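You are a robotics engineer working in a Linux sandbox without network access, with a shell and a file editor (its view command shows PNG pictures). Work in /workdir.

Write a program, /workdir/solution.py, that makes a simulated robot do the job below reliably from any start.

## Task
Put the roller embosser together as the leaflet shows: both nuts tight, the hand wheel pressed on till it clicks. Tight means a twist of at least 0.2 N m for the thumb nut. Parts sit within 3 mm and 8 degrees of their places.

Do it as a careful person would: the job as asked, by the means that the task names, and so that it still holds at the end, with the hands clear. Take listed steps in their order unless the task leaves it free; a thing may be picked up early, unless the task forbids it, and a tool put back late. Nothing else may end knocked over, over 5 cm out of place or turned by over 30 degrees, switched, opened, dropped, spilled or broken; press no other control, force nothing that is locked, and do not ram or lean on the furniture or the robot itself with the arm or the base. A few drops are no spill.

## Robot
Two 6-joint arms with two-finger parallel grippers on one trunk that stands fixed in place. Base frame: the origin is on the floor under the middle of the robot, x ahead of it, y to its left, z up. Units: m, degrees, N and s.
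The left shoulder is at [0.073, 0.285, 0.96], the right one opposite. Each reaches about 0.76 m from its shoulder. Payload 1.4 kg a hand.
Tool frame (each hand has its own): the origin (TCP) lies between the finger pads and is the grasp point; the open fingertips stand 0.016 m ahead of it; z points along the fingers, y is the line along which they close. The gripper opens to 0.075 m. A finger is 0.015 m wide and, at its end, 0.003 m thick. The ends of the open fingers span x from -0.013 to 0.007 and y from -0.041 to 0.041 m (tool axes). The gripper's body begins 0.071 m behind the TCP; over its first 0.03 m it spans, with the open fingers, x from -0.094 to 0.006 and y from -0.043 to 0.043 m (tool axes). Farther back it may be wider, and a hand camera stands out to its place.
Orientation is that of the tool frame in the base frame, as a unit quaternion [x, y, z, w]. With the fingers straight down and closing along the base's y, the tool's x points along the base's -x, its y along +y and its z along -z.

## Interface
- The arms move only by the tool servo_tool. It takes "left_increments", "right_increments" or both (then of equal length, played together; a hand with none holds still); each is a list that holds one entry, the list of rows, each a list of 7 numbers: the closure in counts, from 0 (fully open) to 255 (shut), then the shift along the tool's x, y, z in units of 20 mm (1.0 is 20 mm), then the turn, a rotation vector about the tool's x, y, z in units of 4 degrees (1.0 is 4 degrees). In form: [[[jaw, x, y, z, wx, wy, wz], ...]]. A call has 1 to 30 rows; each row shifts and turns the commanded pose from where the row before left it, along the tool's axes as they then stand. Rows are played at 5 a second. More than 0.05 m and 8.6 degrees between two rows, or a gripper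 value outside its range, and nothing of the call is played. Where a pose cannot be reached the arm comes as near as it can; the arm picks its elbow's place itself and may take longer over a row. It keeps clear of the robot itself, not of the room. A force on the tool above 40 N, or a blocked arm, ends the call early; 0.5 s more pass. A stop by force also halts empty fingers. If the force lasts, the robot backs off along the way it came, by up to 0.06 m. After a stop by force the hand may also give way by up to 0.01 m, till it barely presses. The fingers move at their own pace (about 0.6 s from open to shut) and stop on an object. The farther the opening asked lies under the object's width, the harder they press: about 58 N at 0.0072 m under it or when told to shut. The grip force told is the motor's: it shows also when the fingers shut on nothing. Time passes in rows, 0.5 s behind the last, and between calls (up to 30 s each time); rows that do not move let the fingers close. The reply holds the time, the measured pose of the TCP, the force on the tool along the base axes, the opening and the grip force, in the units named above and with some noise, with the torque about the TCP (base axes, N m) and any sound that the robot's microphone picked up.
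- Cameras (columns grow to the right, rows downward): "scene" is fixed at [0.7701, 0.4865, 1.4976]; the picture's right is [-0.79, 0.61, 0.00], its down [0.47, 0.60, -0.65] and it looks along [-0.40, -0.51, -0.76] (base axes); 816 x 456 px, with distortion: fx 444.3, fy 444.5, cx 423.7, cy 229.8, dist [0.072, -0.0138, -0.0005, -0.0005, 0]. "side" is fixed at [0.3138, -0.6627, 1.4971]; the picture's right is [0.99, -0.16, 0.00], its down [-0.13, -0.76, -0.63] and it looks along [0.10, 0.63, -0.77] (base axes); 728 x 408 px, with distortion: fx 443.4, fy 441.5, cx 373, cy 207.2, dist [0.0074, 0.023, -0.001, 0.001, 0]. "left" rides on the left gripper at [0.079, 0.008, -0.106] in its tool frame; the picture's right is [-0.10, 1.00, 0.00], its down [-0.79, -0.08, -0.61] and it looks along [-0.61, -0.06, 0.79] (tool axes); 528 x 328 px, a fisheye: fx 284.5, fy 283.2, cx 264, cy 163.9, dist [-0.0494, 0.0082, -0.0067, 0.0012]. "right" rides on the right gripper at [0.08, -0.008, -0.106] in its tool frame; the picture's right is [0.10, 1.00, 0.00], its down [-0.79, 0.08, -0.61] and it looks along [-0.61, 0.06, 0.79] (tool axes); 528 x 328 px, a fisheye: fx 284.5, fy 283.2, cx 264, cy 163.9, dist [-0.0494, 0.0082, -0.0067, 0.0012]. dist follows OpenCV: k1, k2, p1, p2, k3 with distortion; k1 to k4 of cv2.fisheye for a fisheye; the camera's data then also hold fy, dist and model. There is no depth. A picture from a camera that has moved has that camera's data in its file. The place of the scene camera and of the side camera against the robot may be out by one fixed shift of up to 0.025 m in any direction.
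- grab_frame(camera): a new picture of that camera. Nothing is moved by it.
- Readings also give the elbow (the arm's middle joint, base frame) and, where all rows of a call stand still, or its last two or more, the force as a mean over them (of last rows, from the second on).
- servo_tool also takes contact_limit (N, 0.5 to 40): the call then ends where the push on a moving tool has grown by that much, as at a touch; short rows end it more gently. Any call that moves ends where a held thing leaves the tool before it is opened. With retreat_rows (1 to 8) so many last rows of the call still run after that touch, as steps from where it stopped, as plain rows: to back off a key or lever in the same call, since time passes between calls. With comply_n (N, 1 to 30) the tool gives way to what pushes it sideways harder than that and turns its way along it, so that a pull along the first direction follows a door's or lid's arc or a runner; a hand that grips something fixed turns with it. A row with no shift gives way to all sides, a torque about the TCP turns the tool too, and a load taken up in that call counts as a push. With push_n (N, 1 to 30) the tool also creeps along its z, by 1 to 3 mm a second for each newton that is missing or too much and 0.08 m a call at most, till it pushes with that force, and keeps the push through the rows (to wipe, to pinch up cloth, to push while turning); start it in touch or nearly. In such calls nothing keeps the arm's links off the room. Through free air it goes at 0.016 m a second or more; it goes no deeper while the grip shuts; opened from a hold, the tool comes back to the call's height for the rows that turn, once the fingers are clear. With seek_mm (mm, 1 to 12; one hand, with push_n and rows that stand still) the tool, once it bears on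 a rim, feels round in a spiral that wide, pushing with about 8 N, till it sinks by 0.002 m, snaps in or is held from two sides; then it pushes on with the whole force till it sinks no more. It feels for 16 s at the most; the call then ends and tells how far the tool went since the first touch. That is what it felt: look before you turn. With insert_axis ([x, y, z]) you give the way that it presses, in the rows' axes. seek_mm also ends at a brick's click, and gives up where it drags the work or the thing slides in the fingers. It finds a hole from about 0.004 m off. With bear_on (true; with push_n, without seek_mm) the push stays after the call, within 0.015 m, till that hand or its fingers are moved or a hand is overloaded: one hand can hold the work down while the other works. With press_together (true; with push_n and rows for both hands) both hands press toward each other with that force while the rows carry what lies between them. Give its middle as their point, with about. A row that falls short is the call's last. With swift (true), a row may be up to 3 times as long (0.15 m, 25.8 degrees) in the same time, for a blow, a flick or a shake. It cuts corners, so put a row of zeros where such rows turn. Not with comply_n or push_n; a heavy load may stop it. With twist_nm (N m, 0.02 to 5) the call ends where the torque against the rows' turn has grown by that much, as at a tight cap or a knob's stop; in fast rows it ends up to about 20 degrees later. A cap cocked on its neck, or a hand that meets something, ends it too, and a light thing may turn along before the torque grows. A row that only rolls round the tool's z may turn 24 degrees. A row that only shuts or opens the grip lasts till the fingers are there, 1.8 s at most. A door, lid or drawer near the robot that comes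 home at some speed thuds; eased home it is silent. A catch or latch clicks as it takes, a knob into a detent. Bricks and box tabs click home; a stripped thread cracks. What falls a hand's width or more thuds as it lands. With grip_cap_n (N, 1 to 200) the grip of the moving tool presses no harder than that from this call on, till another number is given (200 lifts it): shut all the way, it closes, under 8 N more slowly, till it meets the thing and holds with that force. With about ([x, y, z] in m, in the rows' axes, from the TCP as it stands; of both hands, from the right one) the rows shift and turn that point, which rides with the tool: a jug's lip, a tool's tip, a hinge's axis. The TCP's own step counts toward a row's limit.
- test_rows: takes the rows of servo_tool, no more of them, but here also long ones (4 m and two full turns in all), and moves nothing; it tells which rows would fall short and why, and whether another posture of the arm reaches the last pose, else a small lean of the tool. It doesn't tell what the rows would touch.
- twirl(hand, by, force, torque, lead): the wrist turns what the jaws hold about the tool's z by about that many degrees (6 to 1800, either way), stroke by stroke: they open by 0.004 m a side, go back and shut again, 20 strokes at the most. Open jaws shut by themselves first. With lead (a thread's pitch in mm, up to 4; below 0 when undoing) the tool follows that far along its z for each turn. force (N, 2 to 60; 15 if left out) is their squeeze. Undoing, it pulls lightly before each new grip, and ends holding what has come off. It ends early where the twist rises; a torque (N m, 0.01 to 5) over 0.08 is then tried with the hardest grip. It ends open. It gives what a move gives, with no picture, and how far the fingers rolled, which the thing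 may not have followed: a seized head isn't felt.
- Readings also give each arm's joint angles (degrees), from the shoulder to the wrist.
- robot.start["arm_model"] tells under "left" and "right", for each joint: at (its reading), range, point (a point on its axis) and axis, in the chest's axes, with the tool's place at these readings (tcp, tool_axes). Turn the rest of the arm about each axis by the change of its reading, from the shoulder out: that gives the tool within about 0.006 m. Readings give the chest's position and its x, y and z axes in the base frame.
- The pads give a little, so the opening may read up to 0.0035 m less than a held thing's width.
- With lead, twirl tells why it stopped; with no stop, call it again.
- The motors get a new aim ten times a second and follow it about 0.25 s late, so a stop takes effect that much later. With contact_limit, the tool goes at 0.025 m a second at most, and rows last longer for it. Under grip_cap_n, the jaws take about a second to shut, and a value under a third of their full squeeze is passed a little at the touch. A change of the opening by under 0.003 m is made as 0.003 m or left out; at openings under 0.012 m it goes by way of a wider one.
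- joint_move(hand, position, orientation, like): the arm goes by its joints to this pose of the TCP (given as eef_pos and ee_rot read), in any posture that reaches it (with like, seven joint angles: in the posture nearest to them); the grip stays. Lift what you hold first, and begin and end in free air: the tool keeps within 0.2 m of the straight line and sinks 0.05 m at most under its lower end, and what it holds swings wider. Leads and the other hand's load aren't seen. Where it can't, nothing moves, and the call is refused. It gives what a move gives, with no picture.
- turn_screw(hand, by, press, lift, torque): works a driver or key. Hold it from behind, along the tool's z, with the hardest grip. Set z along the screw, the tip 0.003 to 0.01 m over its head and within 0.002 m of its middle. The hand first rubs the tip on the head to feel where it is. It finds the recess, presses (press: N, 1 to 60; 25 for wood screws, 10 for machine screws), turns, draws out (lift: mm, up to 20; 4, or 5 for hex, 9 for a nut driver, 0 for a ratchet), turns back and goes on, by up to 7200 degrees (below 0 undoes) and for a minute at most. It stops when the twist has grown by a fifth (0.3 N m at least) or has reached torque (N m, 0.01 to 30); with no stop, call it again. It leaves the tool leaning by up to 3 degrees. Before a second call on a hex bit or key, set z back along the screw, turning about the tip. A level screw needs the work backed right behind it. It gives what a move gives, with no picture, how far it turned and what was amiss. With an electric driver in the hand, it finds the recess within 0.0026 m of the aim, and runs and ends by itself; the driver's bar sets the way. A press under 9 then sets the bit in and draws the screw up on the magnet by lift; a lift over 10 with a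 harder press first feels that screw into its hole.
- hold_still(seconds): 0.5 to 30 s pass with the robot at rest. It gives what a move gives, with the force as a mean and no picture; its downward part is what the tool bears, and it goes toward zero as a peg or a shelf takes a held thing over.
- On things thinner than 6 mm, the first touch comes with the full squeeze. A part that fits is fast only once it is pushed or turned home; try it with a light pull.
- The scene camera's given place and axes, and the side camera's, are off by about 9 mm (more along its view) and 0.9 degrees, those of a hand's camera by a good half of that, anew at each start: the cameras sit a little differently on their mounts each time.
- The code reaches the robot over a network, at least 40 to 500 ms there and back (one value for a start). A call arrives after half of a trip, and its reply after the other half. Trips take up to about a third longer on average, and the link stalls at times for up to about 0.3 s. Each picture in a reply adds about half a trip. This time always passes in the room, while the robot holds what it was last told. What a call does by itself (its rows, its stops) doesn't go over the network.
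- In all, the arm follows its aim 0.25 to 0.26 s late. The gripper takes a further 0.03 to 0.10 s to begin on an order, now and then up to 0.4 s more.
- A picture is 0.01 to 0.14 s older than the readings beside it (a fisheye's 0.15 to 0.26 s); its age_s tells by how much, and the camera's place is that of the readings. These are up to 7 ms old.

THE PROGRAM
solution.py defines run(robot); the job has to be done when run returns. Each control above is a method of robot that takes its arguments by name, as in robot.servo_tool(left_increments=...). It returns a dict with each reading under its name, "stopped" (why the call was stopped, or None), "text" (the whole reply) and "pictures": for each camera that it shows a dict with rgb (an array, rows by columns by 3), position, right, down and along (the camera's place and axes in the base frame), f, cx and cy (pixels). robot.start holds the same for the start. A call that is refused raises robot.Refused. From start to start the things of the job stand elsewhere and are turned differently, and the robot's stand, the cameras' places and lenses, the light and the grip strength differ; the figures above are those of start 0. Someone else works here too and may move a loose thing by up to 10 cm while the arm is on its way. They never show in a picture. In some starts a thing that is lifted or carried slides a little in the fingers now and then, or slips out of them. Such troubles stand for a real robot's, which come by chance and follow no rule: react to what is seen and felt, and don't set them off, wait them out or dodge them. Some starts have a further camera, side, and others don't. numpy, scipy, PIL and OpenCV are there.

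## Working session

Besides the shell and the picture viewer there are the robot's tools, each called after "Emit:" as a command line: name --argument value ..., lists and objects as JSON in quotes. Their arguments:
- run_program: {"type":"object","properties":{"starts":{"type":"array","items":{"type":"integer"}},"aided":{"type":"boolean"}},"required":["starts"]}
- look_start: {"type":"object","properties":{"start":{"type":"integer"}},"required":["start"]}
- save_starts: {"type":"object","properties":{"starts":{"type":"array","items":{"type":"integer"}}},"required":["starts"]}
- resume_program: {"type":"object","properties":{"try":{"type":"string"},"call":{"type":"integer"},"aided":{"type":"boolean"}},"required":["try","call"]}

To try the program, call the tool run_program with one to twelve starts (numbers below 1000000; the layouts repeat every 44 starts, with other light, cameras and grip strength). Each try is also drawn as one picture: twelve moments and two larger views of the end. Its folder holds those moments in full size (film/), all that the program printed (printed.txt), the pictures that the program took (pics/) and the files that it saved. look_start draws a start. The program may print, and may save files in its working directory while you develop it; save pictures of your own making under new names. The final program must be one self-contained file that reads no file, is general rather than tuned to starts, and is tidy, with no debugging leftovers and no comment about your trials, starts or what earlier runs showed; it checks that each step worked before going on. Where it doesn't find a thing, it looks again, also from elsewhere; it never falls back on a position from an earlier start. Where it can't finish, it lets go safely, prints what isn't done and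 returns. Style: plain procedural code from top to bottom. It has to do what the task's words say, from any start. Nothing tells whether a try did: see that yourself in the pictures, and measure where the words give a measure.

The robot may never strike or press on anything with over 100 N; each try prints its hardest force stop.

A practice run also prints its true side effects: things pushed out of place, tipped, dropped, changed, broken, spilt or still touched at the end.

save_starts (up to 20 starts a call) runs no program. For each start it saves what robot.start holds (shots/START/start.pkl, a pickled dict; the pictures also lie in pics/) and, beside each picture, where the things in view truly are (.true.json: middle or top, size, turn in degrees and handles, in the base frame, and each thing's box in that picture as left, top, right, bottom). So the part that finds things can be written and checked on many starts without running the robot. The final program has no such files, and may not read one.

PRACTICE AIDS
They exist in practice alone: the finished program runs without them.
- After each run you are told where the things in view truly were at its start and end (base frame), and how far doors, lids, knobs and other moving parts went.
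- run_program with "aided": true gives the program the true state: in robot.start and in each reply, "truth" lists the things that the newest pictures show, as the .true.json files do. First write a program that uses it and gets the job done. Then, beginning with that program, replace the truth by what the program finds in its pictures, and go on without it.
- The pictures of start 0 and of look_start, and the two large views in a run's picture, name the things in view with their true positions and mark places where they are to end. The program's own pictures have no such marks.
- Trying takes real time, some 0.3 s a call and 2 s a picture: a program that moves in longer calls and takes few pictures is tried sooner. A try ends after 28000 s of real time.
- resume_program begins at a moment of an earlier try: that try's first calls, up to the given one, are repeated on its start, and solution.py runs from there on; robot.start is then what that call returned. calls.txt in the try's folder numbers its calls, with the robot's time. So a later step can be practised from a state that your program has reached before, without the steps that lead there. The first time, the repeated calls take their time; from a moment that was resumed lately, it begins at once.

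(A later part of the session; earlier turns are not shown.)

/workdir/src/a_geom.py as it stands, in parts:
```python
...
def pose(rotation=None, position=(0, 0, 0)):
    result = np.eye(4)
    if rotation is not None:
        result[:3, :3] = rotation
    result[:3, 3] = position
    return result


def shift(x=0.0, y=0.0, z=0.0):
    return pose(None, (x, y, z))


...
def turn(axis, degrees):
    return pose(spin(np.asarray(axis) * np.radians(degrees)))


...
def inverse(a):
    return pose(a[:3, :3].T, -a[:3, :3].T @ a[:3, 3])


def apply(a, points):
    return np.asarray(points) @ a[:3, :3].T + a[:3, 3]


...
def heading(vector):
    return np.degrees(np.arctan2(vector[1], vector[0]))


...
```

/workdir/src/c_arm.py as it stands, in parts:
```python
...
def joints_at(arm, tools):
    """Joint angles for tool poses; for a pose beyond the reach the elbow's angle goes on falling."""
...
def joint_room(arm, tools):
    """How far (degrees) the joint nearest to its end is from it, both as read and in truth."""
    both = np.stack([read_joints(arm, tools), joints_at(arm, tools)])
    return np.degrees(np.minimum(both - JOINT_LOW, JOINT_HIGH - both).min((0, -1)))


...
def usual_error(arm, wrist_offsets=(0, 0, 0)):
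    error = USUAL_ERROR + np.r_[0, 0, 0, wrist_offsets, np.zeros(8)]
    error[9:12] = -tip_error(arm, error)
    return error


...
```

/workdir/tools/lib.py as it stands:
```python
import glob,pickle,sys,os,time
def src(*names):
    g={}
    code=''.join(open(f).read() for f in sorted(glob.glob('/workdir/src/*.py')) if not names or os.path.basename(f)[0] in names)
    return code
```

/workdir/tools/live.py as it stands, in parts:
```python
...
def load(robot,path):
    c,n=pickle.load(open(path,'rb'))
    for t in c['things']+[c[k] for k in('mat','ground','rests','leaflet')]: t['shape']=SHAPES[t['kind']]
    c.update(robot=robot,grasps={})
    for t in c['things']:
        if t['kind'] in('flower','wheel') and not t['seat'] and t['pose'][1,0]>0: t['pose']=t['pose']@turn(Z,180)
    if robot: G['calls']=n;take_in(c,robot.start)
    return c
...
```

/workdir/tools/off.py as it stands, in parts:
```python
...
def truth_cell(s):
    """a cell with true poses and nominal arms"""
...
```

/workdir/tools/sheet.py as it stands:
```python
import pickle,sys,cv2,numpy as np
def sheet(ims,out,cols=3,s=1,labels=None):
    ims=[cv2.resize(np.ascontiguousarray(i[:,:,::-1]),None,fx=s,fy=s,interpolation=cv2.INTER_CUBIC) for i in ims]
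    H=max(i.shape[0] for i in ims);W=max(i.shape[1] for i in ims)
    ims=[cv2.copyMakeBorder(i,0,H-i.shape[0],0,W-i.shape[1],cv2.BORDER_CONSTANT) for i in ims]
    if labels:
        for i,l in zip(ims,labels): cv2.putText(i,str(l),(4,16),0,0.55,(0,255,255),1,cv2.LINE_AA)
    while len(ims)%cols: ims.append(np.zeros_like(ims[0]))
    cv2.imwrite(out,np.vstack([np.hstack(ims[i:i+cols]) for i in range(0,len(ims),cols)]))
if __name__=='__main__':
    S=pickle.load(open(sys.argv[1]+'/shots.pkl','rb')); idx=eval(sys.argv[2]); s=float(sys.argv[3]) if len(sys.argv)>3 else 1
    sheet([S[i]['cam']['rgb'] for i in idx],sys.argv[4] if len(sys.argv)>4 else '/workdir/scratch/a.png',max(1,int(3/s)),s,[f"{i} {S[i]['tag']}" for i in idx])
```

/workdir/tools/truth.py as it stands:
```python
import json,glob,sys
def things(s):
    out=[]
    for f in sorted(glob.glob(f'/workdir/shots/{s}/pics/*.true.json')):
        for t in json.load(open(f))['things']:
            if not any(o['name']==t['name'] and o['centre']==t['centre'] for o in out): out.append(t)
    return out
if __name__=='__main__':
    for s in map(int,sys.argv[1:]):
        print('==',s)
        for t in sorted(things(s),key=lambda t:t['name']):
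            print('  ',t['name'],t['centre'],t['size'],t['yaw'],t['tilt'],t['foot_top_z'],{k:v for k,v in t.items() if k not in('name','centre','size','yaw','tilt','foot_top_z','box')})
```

```bash
cd /workdir; cat src/m_seat.py src/n_nuts.py src/p_build.py; cat tools/off.py; cat scratch/p2.py scratch/w2.py
```

```text
# ---------------------------------------------------------------- putting parts into the frame

def guide_axes(kind):
    """Two directions across the way on which a part goes in, and the direction that it comes from, in the frame's axes."""
    return np.transpose([Y, Z, X]) if kind == "wheel" else np.eye(3)


def tool_for(cell, arm, place, rise):
    """The tool pose that has the held part so far off a place given in the frame's own axes."""
    return cell["frame"]["pose"] @ shift(*rise * guide_axes(arm["held"]["kind"])[:, 2]) @ place @ inverse(arm["in hand"])


def offset_now(cell, arm, place):
    """From a place in the frame to the held part, along its guide axes."""
    return (apply(inverse(cell["frame"]["pose"]), arm["held"]["pose"][:3, 3]) - place[:3, 3]) @ guide_axes(arm["held"]["kind"])


def ring(radius):
    """Shifts that go once round, ending a millimetre farther out than they begin, and back to the middle."""
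    angles = np.arange(9) * np.pi / 4
    radii = np.r_[radius + np.arange(8) * MM / 8, 0]
    return radii[:, None] * np.c_[np.cos(angles), np.sin(angles), 0 * angles]


def lower(cell, arm, place, entry, goal):
    """Lowers the held part to a rise over its place, keeping it in line till it is guided, and feeling round where it rests."""
    middle, offset, radius = arm["aim"], offset_now(cell, arm, place), 0.0
    axes = cell["frame"]["pose"][:3, :3] @ guide_axes(arm["held"]["kind"])
    start = level = offset[2]
    for _ in range(40):
        guided, before = offset[2] < entry - 3 * MM, offset[2]
        if not guided:
            middle = shift(*(-0.6 * axes[:, :2] @ offset[:2])) @ middle
        step, most = (13 * MM, 15 * MM) if guided and not radius else (3.5 * MM, 7 * MM)
        level = max(level - step, before - most, goal - (3 * MM if goal else 6 * MM))
        pressed = shift(*(level - start) * axes[:, 2]) @ middle
        way = [shift(*axes @ aside) @ pressed for aside in ring(radius)] if radius else line(arm["aim"], pressed, 0.03)
        finished = play(cell, [(arm, way)])
        trace(cell, arm, place, radius)
        offset = offset_now(cell, arm, place)
        stalled = offset[2] > before - 1.5 * MM and level < max(before - 6 * MM, goal - 2 * MM)
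        if offset[2] < goal + (4.5 if stalled and radius else 1.5) * MM:
            return True
        if not finished or radius > 8 * MM:
            return False
        radius = max(radius + 1.2 * MM, 1.5 * MM) if stalled else 0.0
    return False


def entry_rise(kind, place):
    """The rise over its place at which a part comes level with the top of the posts or pins."""
    top = {"bridge": STUD_TOP, "nut": STUD_TOP, "feed": FEED_PIN_TOP}.get(kind, POST_TOP) * MM
    return top - (place[2, 3] - COLLAR if kind in ROLLERS else apply(place, SHAPES[kind]["corners"])[:, 2].min())


def line_up(cell, arm, place, rise):
    """Brings the held part to rest over its place, looking again after each long correction."""
    for _ in range(3):
        view = look_at_frame(cell, arm)
        distance, angle = apart(tool_now(arm), tool_for(cell, arm, place, rise))
        note_look(cell, arm, view, place)
        settle_at(cell, arm, tool_for(cell, arm, place, rise), 1.0 * MM, 2)
        if distance < 0.012 and angle < 3:
            break


def put_in(cell, plan):
    """Puts the held part into its place from above and lets it go. Returns whether it went down all the way."""
    arm, kind = plan["arm"], plan["thing"]["kind"]
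    place, goal = inverse(cell["frame"]["pose"]) @ plan["end"], plan["release"]["rise"]
    entry = entry_rise(kind, place)
    travel(cell, arm, tool_for(cell, arm, place, entry + 13 * MM))
    if kind in ROLLERS:
        line_up(cell, arm, place, entry + 5 * MM)
        entry = COLLAR
        advance(cell, arm, tool_for(cell, arm, place, entry + 13 * MM), 0.05)
    for _ in range(3):
        if not still_held(arm, plan):
            return False
        line_up(cell, arm, place, entry + 8 * MM)
        done = lower(cell, arm, place, entry, goal)
        if done or offset_now(cell, arm, place)[2] < entry - 5 * MM:
            break
        advance(cell, arm, tool_for(cell, arm, place, entry + 13 * MM), 0.05)
    let_go(cell, arm, plan["release"]["opening"], 0.02 * Z)
    return done


# ---------------------------------------------------------------- running the thumb nuts down

NUT_OPEN, NUT_HELD = 0.043, 0.0215


def longest_run(good):
    """Start and length of the longest row of true values."""
    edges = np.flatnonzero(np.diff(np.r_[0, good, 0]))
    starts, lengths = edges[::2], edges[1::2] - edges[::2]
    return (starts[lengths.argmax()], lengths.max()) if len(starts) else (0, 0)


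def stroke_for(arm, middle):
    """Tool poses 5 degrees apart, clockwise, on the longest turn that the arm can give a nut whose middle is there."""
    best, headings = [], np.arange(0, -720, -5)
    for tilt in (0, 10, -10, 20, -20, 30, -30):
        leaning = turn(Y, tilt) @ pose(DOWN) @ shift(0.08 * MM * tilt, 0, -14.5 * MM)
        grasp = shift(z=-2.5 * MM - apply(leaning, LOWEST_POINTS[:6])[:, 2].min()) @ leaning
        tools = np.array([shift(*middle) @ turn(Z, angle) @ grasp for angle in headings])
        start, length = longest_run(joint_room(arm, tools) > 4)
        if min(length, 37) > len(best) + 4:
            best = list(tools[start + max(length - 37, 0) // 2:][:min(length, 37)])
    return best


def twist_lag(arm):
    """By how many degrees the hand trails a clockwise command; the wrist gives a degree for about 0.115 N m."""
    return np.degrees(gap(arm["aim"], arm["read"])[5])


def tighten(cell, arm, middle):
    """Turns the nut on with the hardest grip till it takes about 0.37 N m. Returns whether it did."""
    set_opening(cell, arm, 0.0)
    for _ in range(9):
        aim = nudged(arm["aim"], np.r_[np.zeros(5), np.radians(twist_lag(arm) - 5)], middle)
        if not play(cell, [(arm, [aim] * 2)]) or arm["opening"] < 0.018:
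            return False
        log('   tighten', twist_lag(arm), cell['reply'][arm['hand'] + '_wrist_torque'])
        if twist_lag(arm) > 3.2:
            return True
    return False


def screw_down(cell, nut, turned):
    """Runs a nut down its stud, quickly for the first five turns, and tightens it. Returns whether it is tight."""
    middle = (cell["frame"]["pose"] @ nut["seat"]["pose"])[:3, 3]
    arm, tools = max(((arm, stroke_for(arm, middle)) for arm in cell["arms"]),
                     key=lambda choice: len(choice[1]) - 20 * np.linalg.norm(middle - choice[0]["shoulder"]))
    if len(tools) < 9:
        raise Trouble("a thumb nut is out of reach")
    park(cell, other_arm(cell, arm))
    arm["asked"] = NUT_OPEN
    travel(cell, arm, shift(z=0.018) @ tools[0])
    look_at_frame(cell, arm)
    tools = [shift(*((cell["frame"]["pose"] @ nut["seat"]["pose"])[:3, 3] - middle)) @ tool for tool in tools]
    stroke, tight = [reading_for(arm, tool) for tool in tools], False
    play(cell, [(arm, line(arm["aim"], stroke[0], 0.05))])
    while turned < 9 * 360 and not tight:
        turned += 5 * (len(stroke) - 1)
        arm["asked"] = NUT_HELD
        rows = stroke[::-4 if turned < 5.6 * 360 else -2][::-1]
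        free = play(cell, [(arm, [arm["aim"]] + rows)], swift=True, twist_nm=0.15)
        log('stroke', turned, free, twist_lag(arm), arm['opening'])
        if arm["opening"] < 0.018:
            break
        if not free or twist_lag(arm) > 1.2:
            tight = tighten(cell, arm, middle)
        if not tight:
            arm["asked"] = NUT_OPEN
            here = np.argmin([apart(arm["aim"], reading)[1] for reading in stroke])
            play(cell, [(arm, [arm["aim"]] * 2 + stroke[:here + 1:4][::-1])], swift=True)
    let_go(cell, arm, NUT_OPEN, 0.02 * Z)
    return tight


# ---------------------------------------------------------------- the assembly, step by step

def loose(cell, kind):
    return [thing for thing in cell["things"] if thing["kind"] == kind and not thing["seat"]]


def look_for(cell, thing):
    """Forgets where a part was and looks for it, beginning there."""
    cell["things"] = [other for other in cell["things"] if other is not thing]
    search(cell, thing["kind"], thing["pose"][:3, 3] * (1, 1, 0) + cell["mat"]["pose"][2, 3] * Z)


def fetch(cell, place):
    """Takes a part for this place in hand, setting it down and taking it anew where that is needed. Returns the plan of the last move."""
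    kind = place["kind"]
    for _ in range(12):
        if not loose(cell, kind):
            search(cell, kind)
        if not loose(cell, kind):
            raise Trouble("no " + place["name"] + " was found")
        plan = plan_move(cell, loose(cell, kind), cell["frame"]["pose"] @ place["pose"])
        if not plan:
            raise Trouble("the " + place["name"] + " can't be taken where it lies")
        note_plan(cell, place, plan)
        thing, before = plan["thing"], plan["thing"]["pose"]
        if not hover_over(cell, plan):
            look_for(cell, thing)
            continue
        distance, angle = apart(before, thing["pose"])
        log('hover %.2f' % thing['support'], gap(before, thing['pose']) * U, 'beyond', plan['arm']['beyond'] * U)
        if distance < 0.008 and angle < 10 and take(cell, plan):
            if plan["final"]:
                return plan
            set_down(cell, plan)
    raise Trouble("the " + place["name"] + " could not be taken")
# offline helpers
import sys; sys.path[:0]=['/workdir/tools']
from lib import *
exec(src())
from sheet import sheet
from truth import things as truth_of
np.set_printoptions(suppress=True,precision=2,linewidth=200)
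U=np.array([1000]*3+[57.3]*3)
NAME={'embosser frame':'frame','half bearing':'half','double bearing':'double','spring pad':'pad','rubber roller':'rubber','flower roller':'flower','top bridge':'bridge','feed plate':'feed','thumb nut':'nut','hand wheel':'wheel'}
def drawn(view,things,others=None,s=2,g=0.7):
    im=cv2.resize((255*(view['rgb']/255)**g).astype(np.uint8),None,fx=s,fy=s,interpolation=cv2.INTER_CUBIC)
    for t in things:
        e=edges_of(view,t,*visible_outline(view,t,things if others is None else others))
        for u in e['pixels']: cv2.circle(im,(int(((u[0]+.5)*s-.5)*16),int(((u[1]+.5)*s-.5)*16)),8,(0,255,255),-1,cv2.LINE_AA,4)
    return im
def load_survey(path):
    R,A,T=pickle.load(open(path,'rb'))
    for a in A: a.update(error=usual_error(a),mount=a['given mount'],held=None,beyond=np.zeros(6));a['error weights']=first_error_weights(a)
    V=[]
    for r in R:
        v=dict(r,arm=A[r['hand']=='right'],**edge_images(r['rgb']));v['camera']=expected_camera(v);V.append(v)
    return {'arms':A,'things':[],'fixed':[]},V
def report(cell,s,T=None):
    T=T or truth_of(s);mat=cell['mat'];T0=truth_of(s%44)
    w=[t for t in T0 if t['name']=='hand wheel'][0];M=shift(*w['centre'])@turn(Z,w['yaw']+180)@shift(-.026,.19,-.024);C=M@inverse(mat['pose']);out=[]
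    for kind,n in COUNTS.items():
        F=[f for f in cell['things'] if f['kind']==kind];o=kind[:3]
        for f in F:
            c=apply(C@f['pose'],{'frame':(0,0,.056),'rubber':(.0095,0,0)}.get(kind,(0,0,0)))
            t=min((t for t in T if NAME.get(t['name'])==kind),key=lambda t:np.linalg.norm(c-t['centre']));d=np.linalg.norm(c-t['centre'])*1000
            tilt=angle_between(f['pose'][:3,2],Z);dt=abs(tilt-t['tilt'])
            if kind in('rubber','flower','wheel'): dt=0
            if kind=='frame': dt=abs((heading(f['pose'][:3,0])-t['yaw']+180)%360-180)
            if kind in('double','pad','nut'): dt=min(dt,abs(180-tilt-t['tilt']))
            o+=f" {f['support']*100:.0f}"+(f"!!({d:.0f},{tilt:.0f}|{t['tilt']})" if d>4 or dt>8 else '')
        if len(F)<n: o+=' !!MISSING'
        out.append(o)
    return f"mat {mat['support']:.2f} {gap(M,mat['pose'])[:3]*1000} "+' '.join(out)
def truth_cell(s):
    """a cell with true poses and nominal arms"""
    T=truth_of(s);w=[t for t in T if t['name']=='hand wheel'][0];M=shift(*w['centre'])@turn(Z,w['yaw']+180)@shift(-.026,.19,-.024)
    st=pickle.load(open(f'/workdir/shots/{s}/start.pkl','rb'))
    cell=make_cell(type('R',(),{'start':st}))
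    cell['mat']=make_thing('mat',M);cell.update(ground=make_thing("ground",M),rests=make_thing("rests",M),leaflet=make_thing("leaflet",M@LEAFLET_ON_MAT))
    for t in T:
        k=NAME.get(t['name'])
        if not k: continue
        R=turn(Z,t['yaw']);c=np.array(t['centre'])
        if k in('rubber','flower','wheel'): R=pose(M[:3,:3])@turn(Z,-90)
        elif t['tilt']==180: R=R@turn(X,180)
        elif abs(t['tilt']-90)<3: R=R@turn(Y,90)
        elif t['tilt']>1:
            b=beyond_mat(cell,c);o=M[:3,b.argmax()];o=o*np.sign(o@(c-M[:3,3]));tl=t['tilt']
            R=turn(np.cross(Z,o),min(tl,180-tl))@R@(turn(X,180) if tl>90 else np.eye(4))
        P=shift(*c)@R@shift(*-np.array({'frame':(0,0,.056),'rubber':(.0095,0,0)}.get(k,(0,0,0))))
        cell['things'].append(make_thing(k,P))
    cell['frame']=[t for t in cell['things'] if t['kind']=='frame'][0]
    return cell
import sys; sys.path[:0]=['/workdir/tools']
from live import *
cell=load(None,'/workdir/runs/018_start32/surveyed.pkl')
for t in cell['things']: print(t['kind'],t['pose'][:3,3]*1000,round(angle_between(t['pose'][:3,2],Z)),round(heading(t['pose'][:3,0])))
F=cell['frame']
for S in SEATS:
    t0=time.time();C=[t for t in cell['things'] if t['kind']==S['kind'] and not t['seat']]
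    p=plan_move(cell,C,F['pose']@S['pose']);t=p['thing'] if p else C[0]
    if p:
        a=t['pose']@p['symmetry']@p['grasp'];b=p['end']@p['grasp']
        print(S['kind'],t['pose'][:3,3]*1000,f"{time.time()-t0:.1f}s cost {p['cost']:.0f} moves {p['moves']}",p['arm']['hand'],'tilt',round(angle_between(a[:3,2],-Z)),round(angle_between(b[:3,2],-Z)),'rise %.1f'%(p['release']['rise']*1000),np.degrees(joints_at(p['arm'],a)).round(),np.degrees(joints_at(p['arm'],b)).round())
    else: print(S['kind'],'NONE',time.time()-t0)
    t['pose']=F['pose']@S['pose'];t['seat']=S
import sys; sys.path[:0]=['/workdir/tools']
from live import *
things=[make_thing('frame',np.eye(4))]+[make_thing(S['kind'],S['pose']) for S in SEATS]+[make_thing('ground',np.eye(4))]
fixed=[t for t in things if t['kind'] in('bridge','feed','nut','rubber','flower','ground')]
def clear(tool,op,T):
    lo,hi=-1,6
    for m in (6,5,4,3,2,1,0):
        if needed_rise(tool,op,T,-tool[:3,2],m*MM)<=0: return m
    return -1
Gd=np.stack(np.meshgrid(np.arange(-30,6),[0],np.arange(-20,16)),-1).reshape(-1,3).astype(float)
Gd=Gd[Gd[:,0]>np.interp(-Gd[:,2],-FINGER[:,0],FINGER[:,1])]*MM
res=[]
for side in (1,-1):
 for flare in (1,-1):
  for tilt in (20,30,40,50,55,60,65,70):
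    z=np.array([0,side*np.sin(np.radians(tilt)),-np.cos(np.radians(tilt))]);y=flare*X;R=np.c_[np.cross(y,z),y,z]
    best=None
    for ty in np.arange(-6,16,2.):
      for tz in np.arange(36,62,2.):
        tip=np.array([92,17.5+side*(ty-17.5),tz])*MM;tool=pose(R,tip-.016*z)
        P=apply(tool,Gd);r=np.hypot(P[:,1]-.0175,P[:,2]-.038).min()*1000
        if r>19: continue
        m=clear(shift(x=.002)@tool,.054,fixed)   # inner face at 67
        m2=clear(shift(x=.002)@tool,.047,fixed)   # inner face at 70.5
        m=min(m,m2)
        if m>=0: res.append((side,flare,tilt,m,round(r,1),ty,tz,R[2,0].round(2)))
import collections
B=collections.defaultdict(dict)
for s,f,t,m,r,ty,tz,xz in res:
    if m not in B[s,f,t,xz] or B[s,f,t,xz][m][0]>r: B[s,f,t,xz][m]=(r,ty,tz)
for k,v in B.items(): print(k,{m:tuple(map(float,x)) for m,x in sorted(v.items())})
```

```bash
cd /workdir; cat src/f_find.py src/g_detect.py
```

```text
# ---------------------------------------------------------------- finding the mat

TABLE_GUESS = 0.75
CAMERA_SPREAD = spread_of(1.2 * MM, 0.3)


def on_plane(camera, lines, height):
    """Where a camera's sight lines meet a level plane."""
    lines = lines @ camera[:3, :3].T
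    return camera[:3, 3] + lines * ((height - camera[2, 3]) / np.minimum(lines[:, 2], -0.02))[:, None]


def balanced(view):
    """The picture's colours as shares of the table top's."""
    return cv2.GaussianBlur(view["rgb"], (0, 0), 0.9) / view["arm"]["white"].astype(np.float32)


def looks_green(colours):
    red, green, blue = np.moveaxis(colours, -1, 0)
    return (green > 1.15 * red) & (red > 0.42 * green) & (blue < 1.05 * green) & (green > 0.13) & (green < 0.65)


def table_samples(view):
    """A grid of pixels that may show the table, with their colours."""
    rows, columns = view["rgb"].shape[:2]
    pixels = np.stack(np.meshgrid(np.arange(2, columns, 3), np.arange(2, rows, 3)), -1).reshape(-1, 2)
    x, y, _ = on_plane(view["camera"], sight_lines(view["lens"], pixels), TABLE_GUESS).T
    pixels = pixels[(x > 0.08) & (x < 0.85) & (np.abs(y) < 0.75)]
    return pixels, cv2.GaussianBlur(view["rgb"], (0, 0), 1.0)[pixels[:, 1], pixels[:, 0]].astype(float)


def find_white(arm, views):
    """Takes the table top as this camera's white; where it is overexposed, goes by the mat."""
    colours = np.vstack([table_samples(view)[1] for view in views])
    least = colours.min(1)
    white = np.median(colours[(least > 0.45 * colours.max(1)) & (least > 0.5 * np.percentile(least, 95)) & (colours[:, 1] > 0.7 * colours[:, 0])], axis=0)
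    green = looks_green(colours / white)
    if white.max() > 240 and green.sum() > 100:
        white = np.maximum(white, np.median(colours[green], axis=0) / (0.27, 0.40, 0.345))
    arm["white"] = white


def find_mat(views):
    """A first pose of the mat and first tilts of the hands: green has to lie on the mat, and bare table beside it."""
    rng, groups = np.random.default_rng(0), []
    for view in views:
        pixels, colours = table_samples(view)
        colours = colours / view["arm"]["white"]
        mask = cv2.morphologyEx(looks_green(balanced(view)).astype(np.uint8), cv2.MORPH_OPEN, np.ones((5, 5)))
        green = mask[pixels[:, 1], pixels[:, 0]] > 0
        bare = (colours.min(1) > 0.65) & (colours.max(1) < 1.2 * colours.min(1))
        if green.sum() > 100:
            chosen = np.r_[rng.permutation(np.flatnonzero(green))[:900], rng.permutation(np.flatnonzero(bare))[:900]]
            groups.append((view, sight_lines(view["lens"], pixels[chosen]), np.where(green[chosen], 1.0, -0.5)))
    if not groups:
        return None
    arms = list({view["arm"]["hand"]: view["arm"] for view in views}.values())
    inner = (MAT_HALF - MAT_RIM / 2) * MM

    def misfit(values, softness):
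        for k, arm in enumerate(arms):
            arm["error"] = usual_error(arm, values[4 + 3 * k:7 + 3 * k])
        found = [values[4:] / 0.05, [(values[2] - TABLE_GUESS) / 0.03]]
        for view, lines, signs in groups:
            points = (on_plane(expected_camera(view), lines, values[2]) - values[:3]) @ spin(values[3] * Z)
            wrong = np.maximum((np.abs(points[:, :2]) - inner).max(1) * np.sign(signs), 0) / softness
            found.append(np.abs(signs) * wrong / np.sqrt(1 + wrong ** 2))
        return np.concatenate(found)

    middle = np.vstack([on_plane(view["camera"], lines[signs > 0], TABLE_GUESS) for view, lines, signs in groups])
    values = np.r_[np.percentile(middle[:, :2], (3, 97), axis=0).mean(0), TABLE_GUESS, np.zeros(1 + 3 * len(arms))]
    for softness in (0.04, 0.015, 0.006):
        values = least_squares(misfit, values, args=(softness,), x_scale=0.01, max_nfev=8, ftol=1e-3).x
    misfit(values, 1)
    for view in views:
        view["camera"] = expected_camera(view)
    return make_thing("mat", pose(spin(values[3] * Z), values[:3]), spread_of(0.03, (0.001, 0.001, 5)))


def align_with_mat(views, mat, arms):
    """Fits the mat, the cameras and the arms' errors to the edge of the green, in pictures that show no other edge near it."""
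    plain = []
    for view in views:
        red = np.clip(balanced(view)[:, :, :1], 0.3, 0.7)
        plain.append(dict(view, **edge_images((255 * np.dstack([red] * 3)).astype(np.uint8))))
        search_camera(plain[-1], [mat], [], spread_of(4 * MM, 1.5))
    for arm in arms:
        arm["error"] = usual_error(arm)
    adjust(plain, [mat], (4, 7, 6, 5, 4, 3, 3), [], CAMERA_SPREAD, arms)
    for view, fitted in zip(views, plain):
        view["camera"] = fitted["camera"]


# ---------------------------------------------------------------- finding the parts

# Mean and scatter of log(red / green), log(blue / green) and log(brightness), with the table top as white.
COLOURS = {"frame": ((0.62, 0.16, -0.05), (0.22, 0.09, 0.45)), "bridge": ((0.56, 0.15, 0.0), (0.2, 0.09, 0.4)),
           "pad": ((1.45, -0.15, -0.3), (0.33, 0.15, 0.7)), "half": ((0.16, -0.92, -0.3), (0.15, 0.3, 0.9)),
           "flower": ((0.19, -1.05, -0.1), (0.13, 0.32, 0.5)), "wheel": ((-1.3, -0.02, -0.6), (0.33, 0.12, 0.6)),
           "rubber": ((0.03, 0.0, -2.05), (0.14, 0.14, 0.45)), "double": ((0.02, -0.1, -0.5), (0.12, 0.14, 0.65)),
           "nut": ((-0.06, 0.09, 0.1), (0.08, 0.11, 0.5)), "feed": ((-0.04, 0.04, 0.3), (0.06, 0.07, 0.3)),
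           "mat": ((-0.36, -0.16, -0.92), (0.09, 0.08, 0.32)), "wood": ((0.11, -0.3, -0.15), (0.07, 0.13, 0.3))}
# The ways a part can lie, each with the turn about the vertical after which it looks the same.
UPRIGHT, ON_SIDE, ON_END = np.eye(4), turn(Y, 90), turn(X, 90)
LIES = {"half": [(UPRIGHT, 180), (turn(X, 180), 180), (ON_SIDE, 360), (ON_END, 360)],
        "double": [(UPRIGHT, 180), (ON_SIDE, 180), (ON_END, 180)], "pad": [(UPRIGHT, 180), (ON_SIDE, 180), (ON_END, 180)],
        "nut": [(UPRIGHT, 1), (ON_END, 180)], "wheel": [(UPRIGHT, 180), (ON_SIDE, 1)],
        "frame": [(UPRIGHT, 360)], "rubber": [(UPRIGHT, 360)], "flower": [(UPRIGHT, 180)],
        "bridge": [(UPRIGHT, 180)], "feed": [(UPRIGHT, 180)]}
# The share of its edges that the pictures have to bear out for a part to count as found.
LEAST_SUPPORT = {"frame": 0.27, "bridge": 0.36, "rubber": 0.23, "flower": 0.22, "feed": 0.36, "wheel": 0.33,
                 "pad": 0.33, "half": 0.33, "double": 0.38, "nut": 0.52}
STUB = np.outer(np.arange(96, 110), X) * MM
GRID = np.stack(np.meshgrid(np.arange(-204, 261, 4), np.arange(-580, 561, 4), [0], indexing="ij"), -1)[:, :, 0] * MM


def beyond_mat(cell, points):
    """How far outside the mat's edge the points lie, along the mat's x and y."""
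    return np.abs(apply(inverse(cell["mat"]["pose"]), points)[..., :2]) - MAT_HALF * MM


def ground_height(cell, points):
    return cell["mat"]["pose"][2, 3] - MAT_THICKNESS * MM * (beyond_mat(cell, points).max(-1) > 0)


def resting(cell, kind, where):
    """The pose moved up or down till the part's lowest corners are on the ground."""
    corners = apply(where, SHAPES[kind]["corners"])
    lowest = corners[:, 2].min()
    return shift(z=ground_height(cell, corners[corners[:, 2] < lowest + 1.5 * MM].mean(0)) - lowest) @ where


def bell(features, mean, scatter):
    return np.exp(-0.5 * np.square((features - np.float32(mean)) / np.float32(scatter)) @ np.ones(3, np.float32)) / np.float32(np.prod(scatter))


def study_colours(cell, view, sought=None):
    """Adds to a view its colour features, how likely each pixel is bare ground, and which pixels nothing known covers."""
    logs = np.log(balanced(view) + 0.04)
    features = np.dstack([logs[..., 0] - logs[..., 1], logs[..., 2] - logs[..., 1], logs.max(2)])
    features[view["rgb"].max(2) > 245, 1] *= 1.5
    rows, columns = logs.shape[:2]
    coarse = np.stack(np.meshgrid(np.arange(0.5, columns, 2), np.arange(0.5, rows, 2)), -1)
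    view["rays"] = sight_lines(view["lens"], coarse)
    ground = on_plane(view["camera"], view["rays"], cell["mat"]["pose"][2, 3])
    outside = cv2.resize(beyond_mat(cell, ground).max(1).reshape(coarse.shape[:2]), (columns, rows))
    table, small = np.zeros(3, np.float32), features[::4, ::4]
    for scatter in ((0.08, 0.08, 0.35), (0.04, 0.05, 0.15)):
        weights = (bell(small, table, scatter) * (outside[::4, ::4] > 0))[:, :, None] + np.float32(1e-3)
        table = cv2.GaussianBlur(small * weights, (0, 0), 6) / cv2.GaussianBlur(weights, (0, 0), 6)[:, :, None]
    view["features"] = features.astype(np.float16)
    view["ground"] = ((outside > -3 * MM) * bell(features, cv2.resize(table, (columns, rows)), (0.035, 0.045, 0.11))
                      + (outside < 3 * MM) * bell(features, *COLOURS["mat"])
                      + np.where(np.abs(outside + 3 * MM) < 8 * MM, 1, 0.03) * bell(features, *COLOURS["wood"])).astype(np.float32)
    view["open"] = np.ones(coarse.shape[:2], np.float32)
    cover(view, gripper_shape(view["opening"])["pieces"][:7], view["camera"] @ inverse(view["arm"]["mount"]), 0.2)
    for thing in [cell["rests"], STAND] + cell["things"]:
        if thing is not sought:
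            cover(view, thing["shape"]["pieces"], thing["pose"], thing["shape"]["radius"])


def cover(view, pieces, where, radius):
    """Marks the pixels that show these convex pieces."""
    camera = inverse(where) @ view["camera"]
    rays = view["rays"] @ camera[:3, :3].T
    near = np.flatnonzero(np.linalg.norm(np.cross(rays, camera[:3, 3]), axis=1) < radius + 2 * MM)
    view["open"].flat[near[blocked(pieces, camera[:3, 3] + rays[near], camera[:3, 3], 1.5 * MM)]] = 0


def evidence(view, kind):
    """For each pixel, from -1 (surely not the colour of this kind of part) to 1 (surely so)."""
    own = bell(view["features"].astype(np.float32), *COLOURS[kind])
    return cv2.morphologyEx((own - view["ground"] - 1) / (own + view["ground"] + 1), cv2.MORPH_OPEN, np.ones((3, 3)))


def openness(view, pixels):
    return sample(view["open"], pixels / 2 - 0.25) * in_picture(view, pixels)


def from_above(cell, views, images, height):
    """What the images show on the grid, at a height over the ground, and how well each place is seen."""
    points = apply(cell["mat"]["pose"], GRID.reshape(-1, 3))
    points[:, 2] = ground_height(cell, points) + height
    total, weights = 0, 1e-9
    for view, image in zip(views, images):
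        local = apply(inverse(view["camera"]), points)
        pixels = project(view["lens"], local)
        weight = openness(view, pixels) * (0.3 / np.linalg.norm(local, axis=1)) ** 5
        total, weights = total + weight * sample(image, pixels), weights + weight
    return ((total - 0.02) / (weights + 0.02)).reshape(GRID.shape[:2]).astype(np.float32), weights.reshape(GRID.shape[:2])


def orientations(kind):
    step = 15 if SHAPES[kind]["radius"] < 0.04 else 4
    return [turn(Z, yaw) @ lie for lie, period in LIES[kind] for yaw in range(0, period, step)]


def likely_places(cell, views, images, kind, count):
    """Places where a patch has the part's colour and outline from above, each with the orientations that suit it."""
    shape, turns = SHAPES[kind], orientations(kind)
    above = from_above(cell, views, images, {"double": 20, "wheel": 24, "rubber": 18, "flower": 18}.get(kind, 10) * MM)[0]
    if kind not in ("frame", "bridge"):
        length = 19 if shape["radius"] < 0.04 else 45
        above -= np.maximum(*[cv2.morphologyEx(above, cv2.MORPH_OPEN, np.ones(size)) for size in ((1, length), (length, 1))]) + 1
    half, scores = int(shape["radius"] / (4 * MM)) + 3, []
    skin = shape["skin"][np.abs(shape["skin"][:, 0]) < (0.05 if kind in ROLLERS else 1)]
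    for where in turns:
        inside = np.zeros((2 * half + 1, 2 * half + 1), np.float32)
        inside[tuple((half + apply(where, skin)[:, :2] / (4 * MM)).round().astype(int).T)] = 1
        around = cv2.dilate(inside, np.ones((5, 5))) - inside
        scores.append(cv2.filter2D(above, -1, inside / inside.sum() - 0.4 * around / around.sum()).astype(np.float16))
    scores = np.array(scores)
    best, places = scores.max(0).astype(float), []
    best[(GRID[..., 0] > 0.172) & (GRID[..., 1] > -0.36) & (GRID[..., 1] < 0.12 + 0.12 * (shape["radius"] < 0.04))] = -9
    while len(places) < count and best.max() > -0.45:
        row, column = np.unravel_index(best.argmax(), best.shape)
        local = scores[:, row, column]
        suited = local > local.max() - (0.16 if shape["radius"] > 0.04 else 9)
        turned = pose(cell["mat"]["pose"][:3, :3])
        places.append((apply(cell["mat"]["pose"], GRID[row, column]), [turned @ where for where, keep in zip(turns, suited) if keep]))
        best[np.linalg.norm(GRID - GRID[row, column], axis=2) < max(0.022, 0.4 * shape["radius"])] = -9
    return places


def best_views(views, place, count):
    """The numbers of the views that show a place best."""
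    marks = []
    for view in views:
        local = apply(inverse(view["camera"]), place + 0.015 * np.array([X + Z, Z - X, Y + Z, Z - Y, Z]))
        marks.append(openness(view, project(view["lens"], local)).mean() ** 2 / np.linalg.norm(local[-1]) ** 2)
    return [k for k in np.argsort(marks)[::-1][:count] if marks[k] > 0.2 * max(marks)]


def rate_pose(view, field, image, kind, where, moves):
    """How well edges and colour bear out a part at this pose plus each of the moves, and how much of it is in view."""
    shape, in_camera = SHAPES[kind], inverse(view["camera"]) @ where
    eye, moves = inverse(in_camera)[:3, 3], moves @ view["camera"][:3, :3]
    edges = drawn_edges(view, in_camera, *outline(shape, eye), shape["step"])
    if edges["length"].sum() < 30:
        return np.zeros(len(moves)), np.zeros(len(moves)), 0.0
    edges = thinned(edges, 48 if shape["radius"] < 0.04 else 120)
    weights = openness(view, edges["pixels"]) / len(edges["pixels"])
    lines = agreement(field, edges["pixels"] + np.einsum("nij,mj->mni", edges["drift"], moves), edges["normals"]) @ weights
    facing = (shape["normals"] * unit(eye - shape["skin"])).sum(1).clip(0)
    if kind in ROLLERS:
        facing *= np.abs(shape["skin"][:, 0]) < 0.049
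    chosen = np.searchsorted(np.cumsum(facing), spaced(0, facing.sum(), facing.sum() / 40))
    pixels, slope = project(view["lens"], apply(in_camera, shape["skin"][chosen]), True)
    colour = sample(image, pixels + np.einsum("nij,mj->mni", slope, moves)) @ openness(view, pixels) / len(pixels)
    return lines, colour, weights.sum()


def leaning(cell, kind, place, turns):
    """The orientations, and those that the part takes where it hangs over the edge of the mat."""
    beyond = beyond_mat(cell, place)
    if abs(beyond.max()) > 0.024 or SHAPES[kind]["radius"] > 0.04:
        return turns
    outward = cell["mat"]["pose"][:3, beyond.argmax()]
    axis = np.cross(Z, outward * np.sign(outward @ (place - cell["mat"]["pose"][:3, 3])))
    return turns + [turn(axis, tilt) @ where for tilt in (20, 31, 43) for where in turns if abs(where[2, 1]) < 0.5]


def settle(cell, views, thing, others, reaches=(3, 3, 2)):
    """Fits a part that lies on the ground; a part that comes out nearly level is fitted again as level."""
    kind = thing["kind"]
    raised, tilted = kind in ("bridge", "feed"), kind == "bridge" or np.abs(thing["pose"][2, :3]).max() < np.cos(np.radians(1))
    for _ in range(2):
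        thing["spread"] = spread_of((4 * MM, 4 * MM, (5 if raised else 0.8) * MM), (6, 6, 8) if tilted else (0.3, 0.3, 8))
        adjust(views, [thing], reaches, others)
        axis = np.abs(thing["pose"][2, :3]).argmax()
        up = thing["pose"][:3, axis] * np.sign(thing["pose"][2, axis])
        if kind != "bridge" and angle_between(up, Z) < 7:
            thing["pose"], tilted = nudged(thing["pose"], np.r_[0, 0, 0, np.cross(up, Z)]), False
        if _ == 0 and not raised:
            thing["pose"] = resting(cell, kind, thing["pose"])


def merit(thing):
    """The length of a fitted thing's edges that is borne out, less what chance would give."""
    return thing["seen"] * (thing["support"] - 0.24)


def bareness(views, points):
    """How much the views show of bare ground where these points are."""
    pixels = [project(view["lens"], apply(inverse(view["camera"]), points)) for view in views]
    bare = [sample(view["ground"] / (view["ground"] + 20), places) - 0.5 for view, places in zip(views, pixels)]
    return sum(values @ openness(view, places) for view, places, values in zip(views, pixels, bare))


def fit_at(cell, views, images, kind, place, turns, others, reach=0.008):
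    """The part near a place that suits the views best, with its mark, or None."""
    chosen = best_views(views, place, 3)
    if not chosen:
        return None
    views, images = [views[k] for k in chosen], [images[k] for k in chosen]
    nearness = min(np.linalg.norm(view["camera"][:3, 3] - place) for view in views)
    fields = [line_field(view, 1.6 if nearness > 0.22 else 2.2) for view in views]
    colour_weight = 0.08 if kind == "double" else 0.25
    heights = {"bridge": (0, 4, 8, 12), "feed": (0, 8)}.get(kind, (0,))
    moves = np.stack(np.meshgrid(*[np.arange(-reach, reach + 1e-6, 2 * MM)] * 2, np.array(heights) * MM), -1).reshape(-1, 3)

    def rate(where, steps):
        lines, colour, seen = zip(*[rate_pose(*shown, kind, where, steps) for shown in zip(views, fields, images)])
        return sum(lines) / (sum(seen) + 0.1), sum(colour) / (sum(seen) + 0.1)

    guesses, fitted = [], []
    for where in leaning(cell, kind, place, turns):
        where = resting(cell, kind, shift(*place) @ where)
        lines, colour = rate(where, moves)
        marks = lines + colour_weight * colour
        guesses.append((marks.max(), shift(*moves[marks.argmax()]) @ where))
    for _, where in sorted(guesses, key=lambda guess: -guess[0])[:5]:
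        thing = make_thing(kind, where, spread_of((3 * MM, 3 * MM, 4 * MM), (9, 5, 2)))
        if kind == "bridge":
            thing["spread"] = spread_of((3 * MM, 3 * MM, 4 * MM), (10, 5, 2), where[:3, :3])
            search_thing(views, thing, others)
        settle(cell, views, thing, others)
        thing["colour"] = rate(thing["pose"], np.zeros((1, 3)))[1][0]
        fitted.append(thing)
    best = max(fitted, key=lambda thing: merit(thing) / fitted[0]["seen"] + colour_weight * thing["colour"])
    if kind == "half":
        over = make_thing(kind, best["pose"] @ turn(X, 180))
        settle(cell, views, over, others)
        best = dict(max(best, over, key=merit), colour=best["colour"])
    if kind == "rubber" and bareness(views, apply(best["pose"], STUB)) > bareness(views, apply(best["pose"], -STUB)):
        best["pose"] = best["pose"] @ turn(Z, 180)
        settle(cell, views, best, others)
    return best


def overlap(a, b):
    """Whether two parts would be in each other's place."""
    return (distance_to(b["shape"]["pieces"], apply(inverse(b["pose"]) @ a["pose"], a["shape"]["skin"])) < 0).mean() > 0.04
```

View /workdir/start0/pics/000_scene.png

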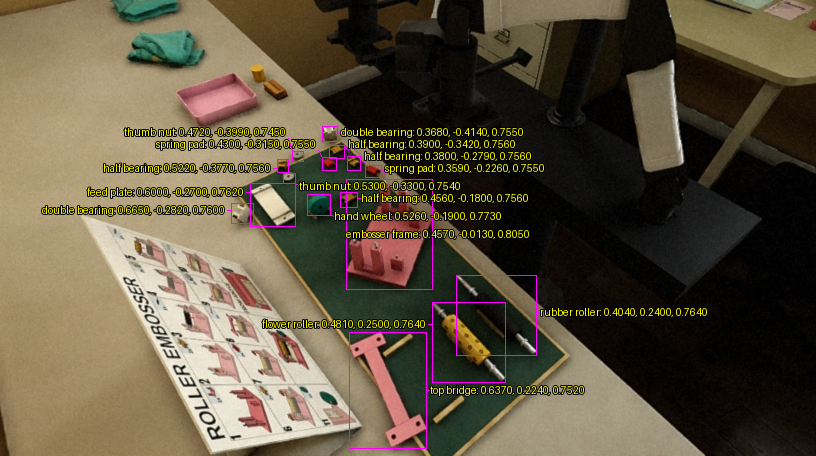

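```bash
cd /workdir; export OMP_NUM_THREADS=1 OPENBLAS_NUM_THREADS=1; cat > scratch/f1.py <<'E'
import sys; sys.path[:0]=['/workdir/tools']
from off import *
for s in range(44):
    c=truth_cell(s);F=c['frame']['pose'];M=c['mat']['pose']
    onm=inverse(M)@F
    near=[]
    for t in c['things']:
        if t is not c['frame']:
            p=apply(inverse(M),t['pose'][:3,3])*1000
            if abs(p[1])<175 and t['kind']!='wheel': near.append((t['kind'],int(p[0]),int(p[1])))
    print(s,'F',(F[:2,3]*1000).round(),round(heading(F[:3,0])),'mat',(M[:2,3]*1000).round(),round(heading(M[:3,0])),'onmat',(onm[:2,3]*1000).round(),near)
E
python scratch/f1.py
```

```text
0 F [457. -13.] -145 mat [500.   0.] 0 onmat [-43. -13.] []
1 F [460. 102.] -174 mat [541.  60.] 0 onmat [-81.  42.] [('double', 90, -112)]
2 F [443.  -7.] -23 mat [468.   6.] -1 onmat [-25. -14.] [('double', -121, -144)]
3 F [493. -46.] 129 mat [550. -48.] 0 onmat [-57.   2.] []
4 F [492. 115.] -167 mat [450. 100.] 0 onmat [42. 15.] [('double', -55, -122)]
5 F [495.  91.] -90 mat [450. 100.] 0 onmat [45. -9.] [('double', -107, 94)]
6 F [482. -28.] 19 mat [451.  28.] -3 onmat [ 34. -54.] [('double', -184, -24)]
7 F [394.  10.] -6 mat [453.  55.] -1 onmat [-59. -46.] [('double', 78, -43)]
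8 F [434. -51.] 36 mat [450. -50.] 0 onmat [-16.  -1.] []
9 F [527. -49.] 89 mat [515.  12.] 0 onmat [ 12. -61.] [('double', -179, -161)]
10 F [474.  70.] -77 mat [537. 114.] 1 onmat [-63. -42.] [('double', -135, 101)]
11 F [416.   4.] -173 mat [450.  50.] 0 onmat [-34. -46.] [('double', -160, -134)]
12 F [591.  19.] -80 mat [550.  70.] -1 onmat [ 42. -51.] [('double', -138, -25)]
13 F [389. -23.] 179 mat [448. -42.] 1 onmat [-58.  21.] [('double', 89, -49)]
14 F [359. 111.] -159 mat [418. 128.] -3 onmat [-58. -20.] [('double', -122, -140)]
15 F [376.  57.] 111 mat [450. 100.] 0 onmat [-74. -43.] [('double', 164, -174)]
16 F [353.  41.] 140 mat [350.  50.] 0 onmat [ 3. -9.] [('double', -164, -53)]
17 F [440. -36.] 0 mat [394.  16.] -2 onmat [ 48. -50.] [('double', -123, 28)]
18 F [354.  90.] -79 mat [403. 124.] 2 onmat [-51. -32.] [('double', -114, 97)]
19 F [312.  71.] 82 mat [350. 100.] 0 onmat [-38. -29.] [('double', -110, -161)]
20 F [363. -46.] 86 mat [340.   8.] 0 onmat [ 23. -54.] [('double', 158, -146)]
21 F [325.  61.] -99 mat [350. 100.] 0 onmat [-25. -39.] [('double', 136, -58)]
22 F [344. 103.] 26 mat [400. 150.] 0 onmat [-56. -47.] [('double', 98, 43)]
23 F [405.  52.] -100 mat [450. 100.] 0 onmat [-45. -48.] [('double', 135, -116)]
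24 F [494. -27.] 141 mat [452. -45.] 0 onmat [42. 18.] [('double', -151, 13)]
25 F [397. -57.] -2 mat [350.   0.] 0 onmat [ 47. -57.] [('double', -146, -67)]
26 F [395.  75.] 111 mat [442. 102.] 0 onmat [-47. -27.] [('double', 78, -93)]
27 F [283.  46.] 174 mat [350.  50.] 0 onmat [-67.  -4.] [('double', 95, -80)]
28 F [485. -78.] 9 mat [550. -50.] 0 onmat [-65. -28.] [('double', 124, -54)]
29 F [446.  73.] 37 mat [520. 109.] 1 onmat [-74. -34.] [('double', 85, -95)]
30 F [385.  66.] -120 mat [444.  66.] 1 onmat [-59.   2.] [('double', 142, -70)]
31 F [585.  82.] 165 mat [535.  25.] 0 onmat [50. 57.] [('double', -111, 59)]
32 F [353. 160.] -90 mat [350. 150.] 0 onmat [ 3. 10.] [('double', -35, -139)]
33 F [351.  20.] 35 mat [419.  27.] -1 onmat [-68.  -9.] [('double', 136, -174)]
34 F [529. -29.] 19 mat [492.  19.] 1 onmat [ 36. -48.] [('double', -112, -18)]
35 F [459.  81.] -20 mat [503.  65.] 0 onmat [-44.  16.] [('double', 82, -172), ('bridge', 143, 139)]
36 F [358. 118.] -10 mat [416. 140.] -1 onmat [-58. -23.] [('double', -155, -164)]
37 F [489.  73.] -161 mat [509. 119.] 1 onmat [-20. -45.] []
38 F [335.  22.] -23 mat [400.   0.] 0 onmat [-65.  22.] [('double', 97, 49)]
39 F [535.  85.] -124 mat [550. 100.] 0 onmat [-15. -15.] [('double', -163, -123)]
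40 F [378. 132.] -87 mat [436. 107.] 1 onmat [-57.  26.] [('double', 120, -51)]
41 F [381.  56.] 151 mat [400. 100.] 0 onmat [-19. -44.] [('bridge', 146, 165)]
42 F [443.  76.] -62 mat [400.  50.] 0 onmat [43. 26.] [('double', 35, -149)]
43 F [388. -15.] 83 mat [450.   0.] 0 onmat [-62. -15.] [('double', 160, -152)]
```

```bash
cd /workdir; export OMP_NUM_THREADS=1 OPENBLAS_NUM_THREADS=1; cat > scratch/w3.py <<'E'
import sys; sys.path[:0]=['/workdir/tools']
from live import *
def clamp(tilt,ty,tz,side=-1,flare=-1):
    z=np.array([0,side*np.sin(np.radians(tilt)),-np.cos(np.radians(tilt))]);y=flare*X;R=np.c_[np.cross(y,z),y,z]
    return pose(R,np.array([92,ty,tz])*MM-.016*z)
C=[clamp(20,37,36),clamp(30,31,42),clamp(40,29,42)]
cell=load(None,'/workdir/runs/025_start32/w1.pkl')
F=cell['frame']['pose'];print(F)
for a in cell['arms']:
    print(a['hand'],[ (round(float(joint_room(a,F@c))),np.degrees(joints_at(a,F@c)).round()) for c in C])
    print(' front',[ (round(float(joint_room(a,F@c))),np.degrees(joints_at(a,F@c)).round()) for c in [clamp(30,4,42,1,1),clamp(30,4,42,1,-1)]])
for a in cell['arms']: a['error']=usual_error(a)
for x in (.30,.34,.38,.42,.46):
  for y in (-.08,0,.08):
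    o=''
    for yaw in range(-180,180,15):
        F=shift(x,y,.749)@turn(Z,yaw)
        r=[max(min(joint_room(a,F@c),joint_room(a,F@c@shift(z=-.05))) for c in C) for a in cell['arms']]
        o+=('L' if r[0]>r[1] else 'R')+'%-3d'%max(r) if max(r)>0 else ' .  '
    print('%.2f %5.2f'%(x,y),o)
print(' '*10,''.join('%-4d'%y for y in range(-180,180,15)))
E
python scratch/w3.py
```

```text
[[ 0.01  1.    0.    0.35]
 [-1.    0.01 -0.    0.16]
 [-0.   -0.    1.    0.75]
 [ 0.    0.    0.    1.  ]]
left [(-17, array([-28.,  69.,  44.,  84.,  -9., -27.])), (-57, array([-27.,  87.,   2., 107., -13., -24.])), (-96, array([-26.,  90., -36., 113., -17., -21.]))]
 front [(-19, array([-54.,  23., 137.,   2.,  24., 130.])), (45, array([-43.,  22., 123.,  13.,  20., -40.]))]
right [(-105, array([ 40.,  85., -68.,  97.,  13.,  38.])), (-142, array([  39.,   87., -105.,  104.,   18.,   35.])), (-181, array([  38.,   90., -144.,  110.,   23.,   30.]))]
 front [(-5, array([  65.,   41.,  102.,   23.,  -27., -119.])), (52, array([ 56.,  42.,  89.,  31., -24.,  52.]))]
0.30 -0.08 R0  R17 R31 R30 R22 R15 R7  R0   .   .  L19 L2   .   .  R8  R18 R28 R24 R9  L26 L26 L13  .   .  
0.30  0.00  .  R7  R34 R33 R23 R13 R2   .   .  L9  L23 L15  .   .   .   .  R12 R26 R12 L25 L30 L25 L15 L4  
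0.30  0.08 L10 L2  R16 R32 R22 R9   .   .  L4  L14 L24 L29 L15  .   .   .   .   .  R14 L12 L25 L33 L25 L17 
0.34 -0.08 R8  R26 R35 R26 R17 R8   .   .   .   .   .  L5   .   .  R3  R16 R27 R17 R1  L25 L27 L13  .   .  
0.34  0.00  .  R13 R36 R29 R18 R6   .   .   .   .  L14 L17 L1   .   .   .  R10 R21 R5  L20 L33 L26 L15 L3  
0.34  0.08 L8   .  R21 R29 R15  .   .   .   .  L4  L17 L27 L15  .   .   .   .   .  R8  L11 L28 L34 L26 L17 
0.38 -0.08 R11 R37 R32 R22 R11 R0   .   .   .   .   .  L8   .   .   .  R13 R26 R10  .  L17 L28 L13  .   .  
0.38  0.00  .  R17 R33 R23 R11  .   .   .   .   .   .  L19 L3   .   .   .  R0  R15  .  L10 L35 L26 L14 L0  
0.38  0.08 L5  R0  R26 R23 R7   .   .   .   .   .  L6  L21 L16 L0   .   .   .   .  R2   .  L27 L36 L26 L16 
0.42 -0.08 R12 R35 R27 R16 R3   .   .   .   .   .   .   .   .   .   .  R5  R20 R3   .  L10 L27 L12  .   .  
0.42  0.00  .  R20 R30 R17 R1   .   .   .   .   .   .  L2  L4   .   .   .   .  R10  .  L1  L27 L26 L13  .  
0.42  0.08 L1  R4  R29 R15  .   .   .   .   .   .   .  L10 L17 L0   .   .   .   .   .   .  L18 L34 L25 L14 
0.46 -0.08 R14 R33 R22 R8   .   .   .   .   .   .   .   .   .   .   .   .  R15  .   .  L3  L27 L9   .   .  
0.46  0.00  .  R22 R24 R9   .   .   .   .   .   .   .   .  L6   .   .   .   .  R4   .   .  L20 L26 L10  .  
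0.46  0.08  .  R8  R24 R5   .   .   .   .   .   .   .   .  L17 L1   .   .   .   .   .   .  L10 L34 L24 L11 
           -180-165-150-135-120-105-90 -75 -60 -45 -30 -15 0   15  30  45  60  75  90  105 120 135 150 165 
```

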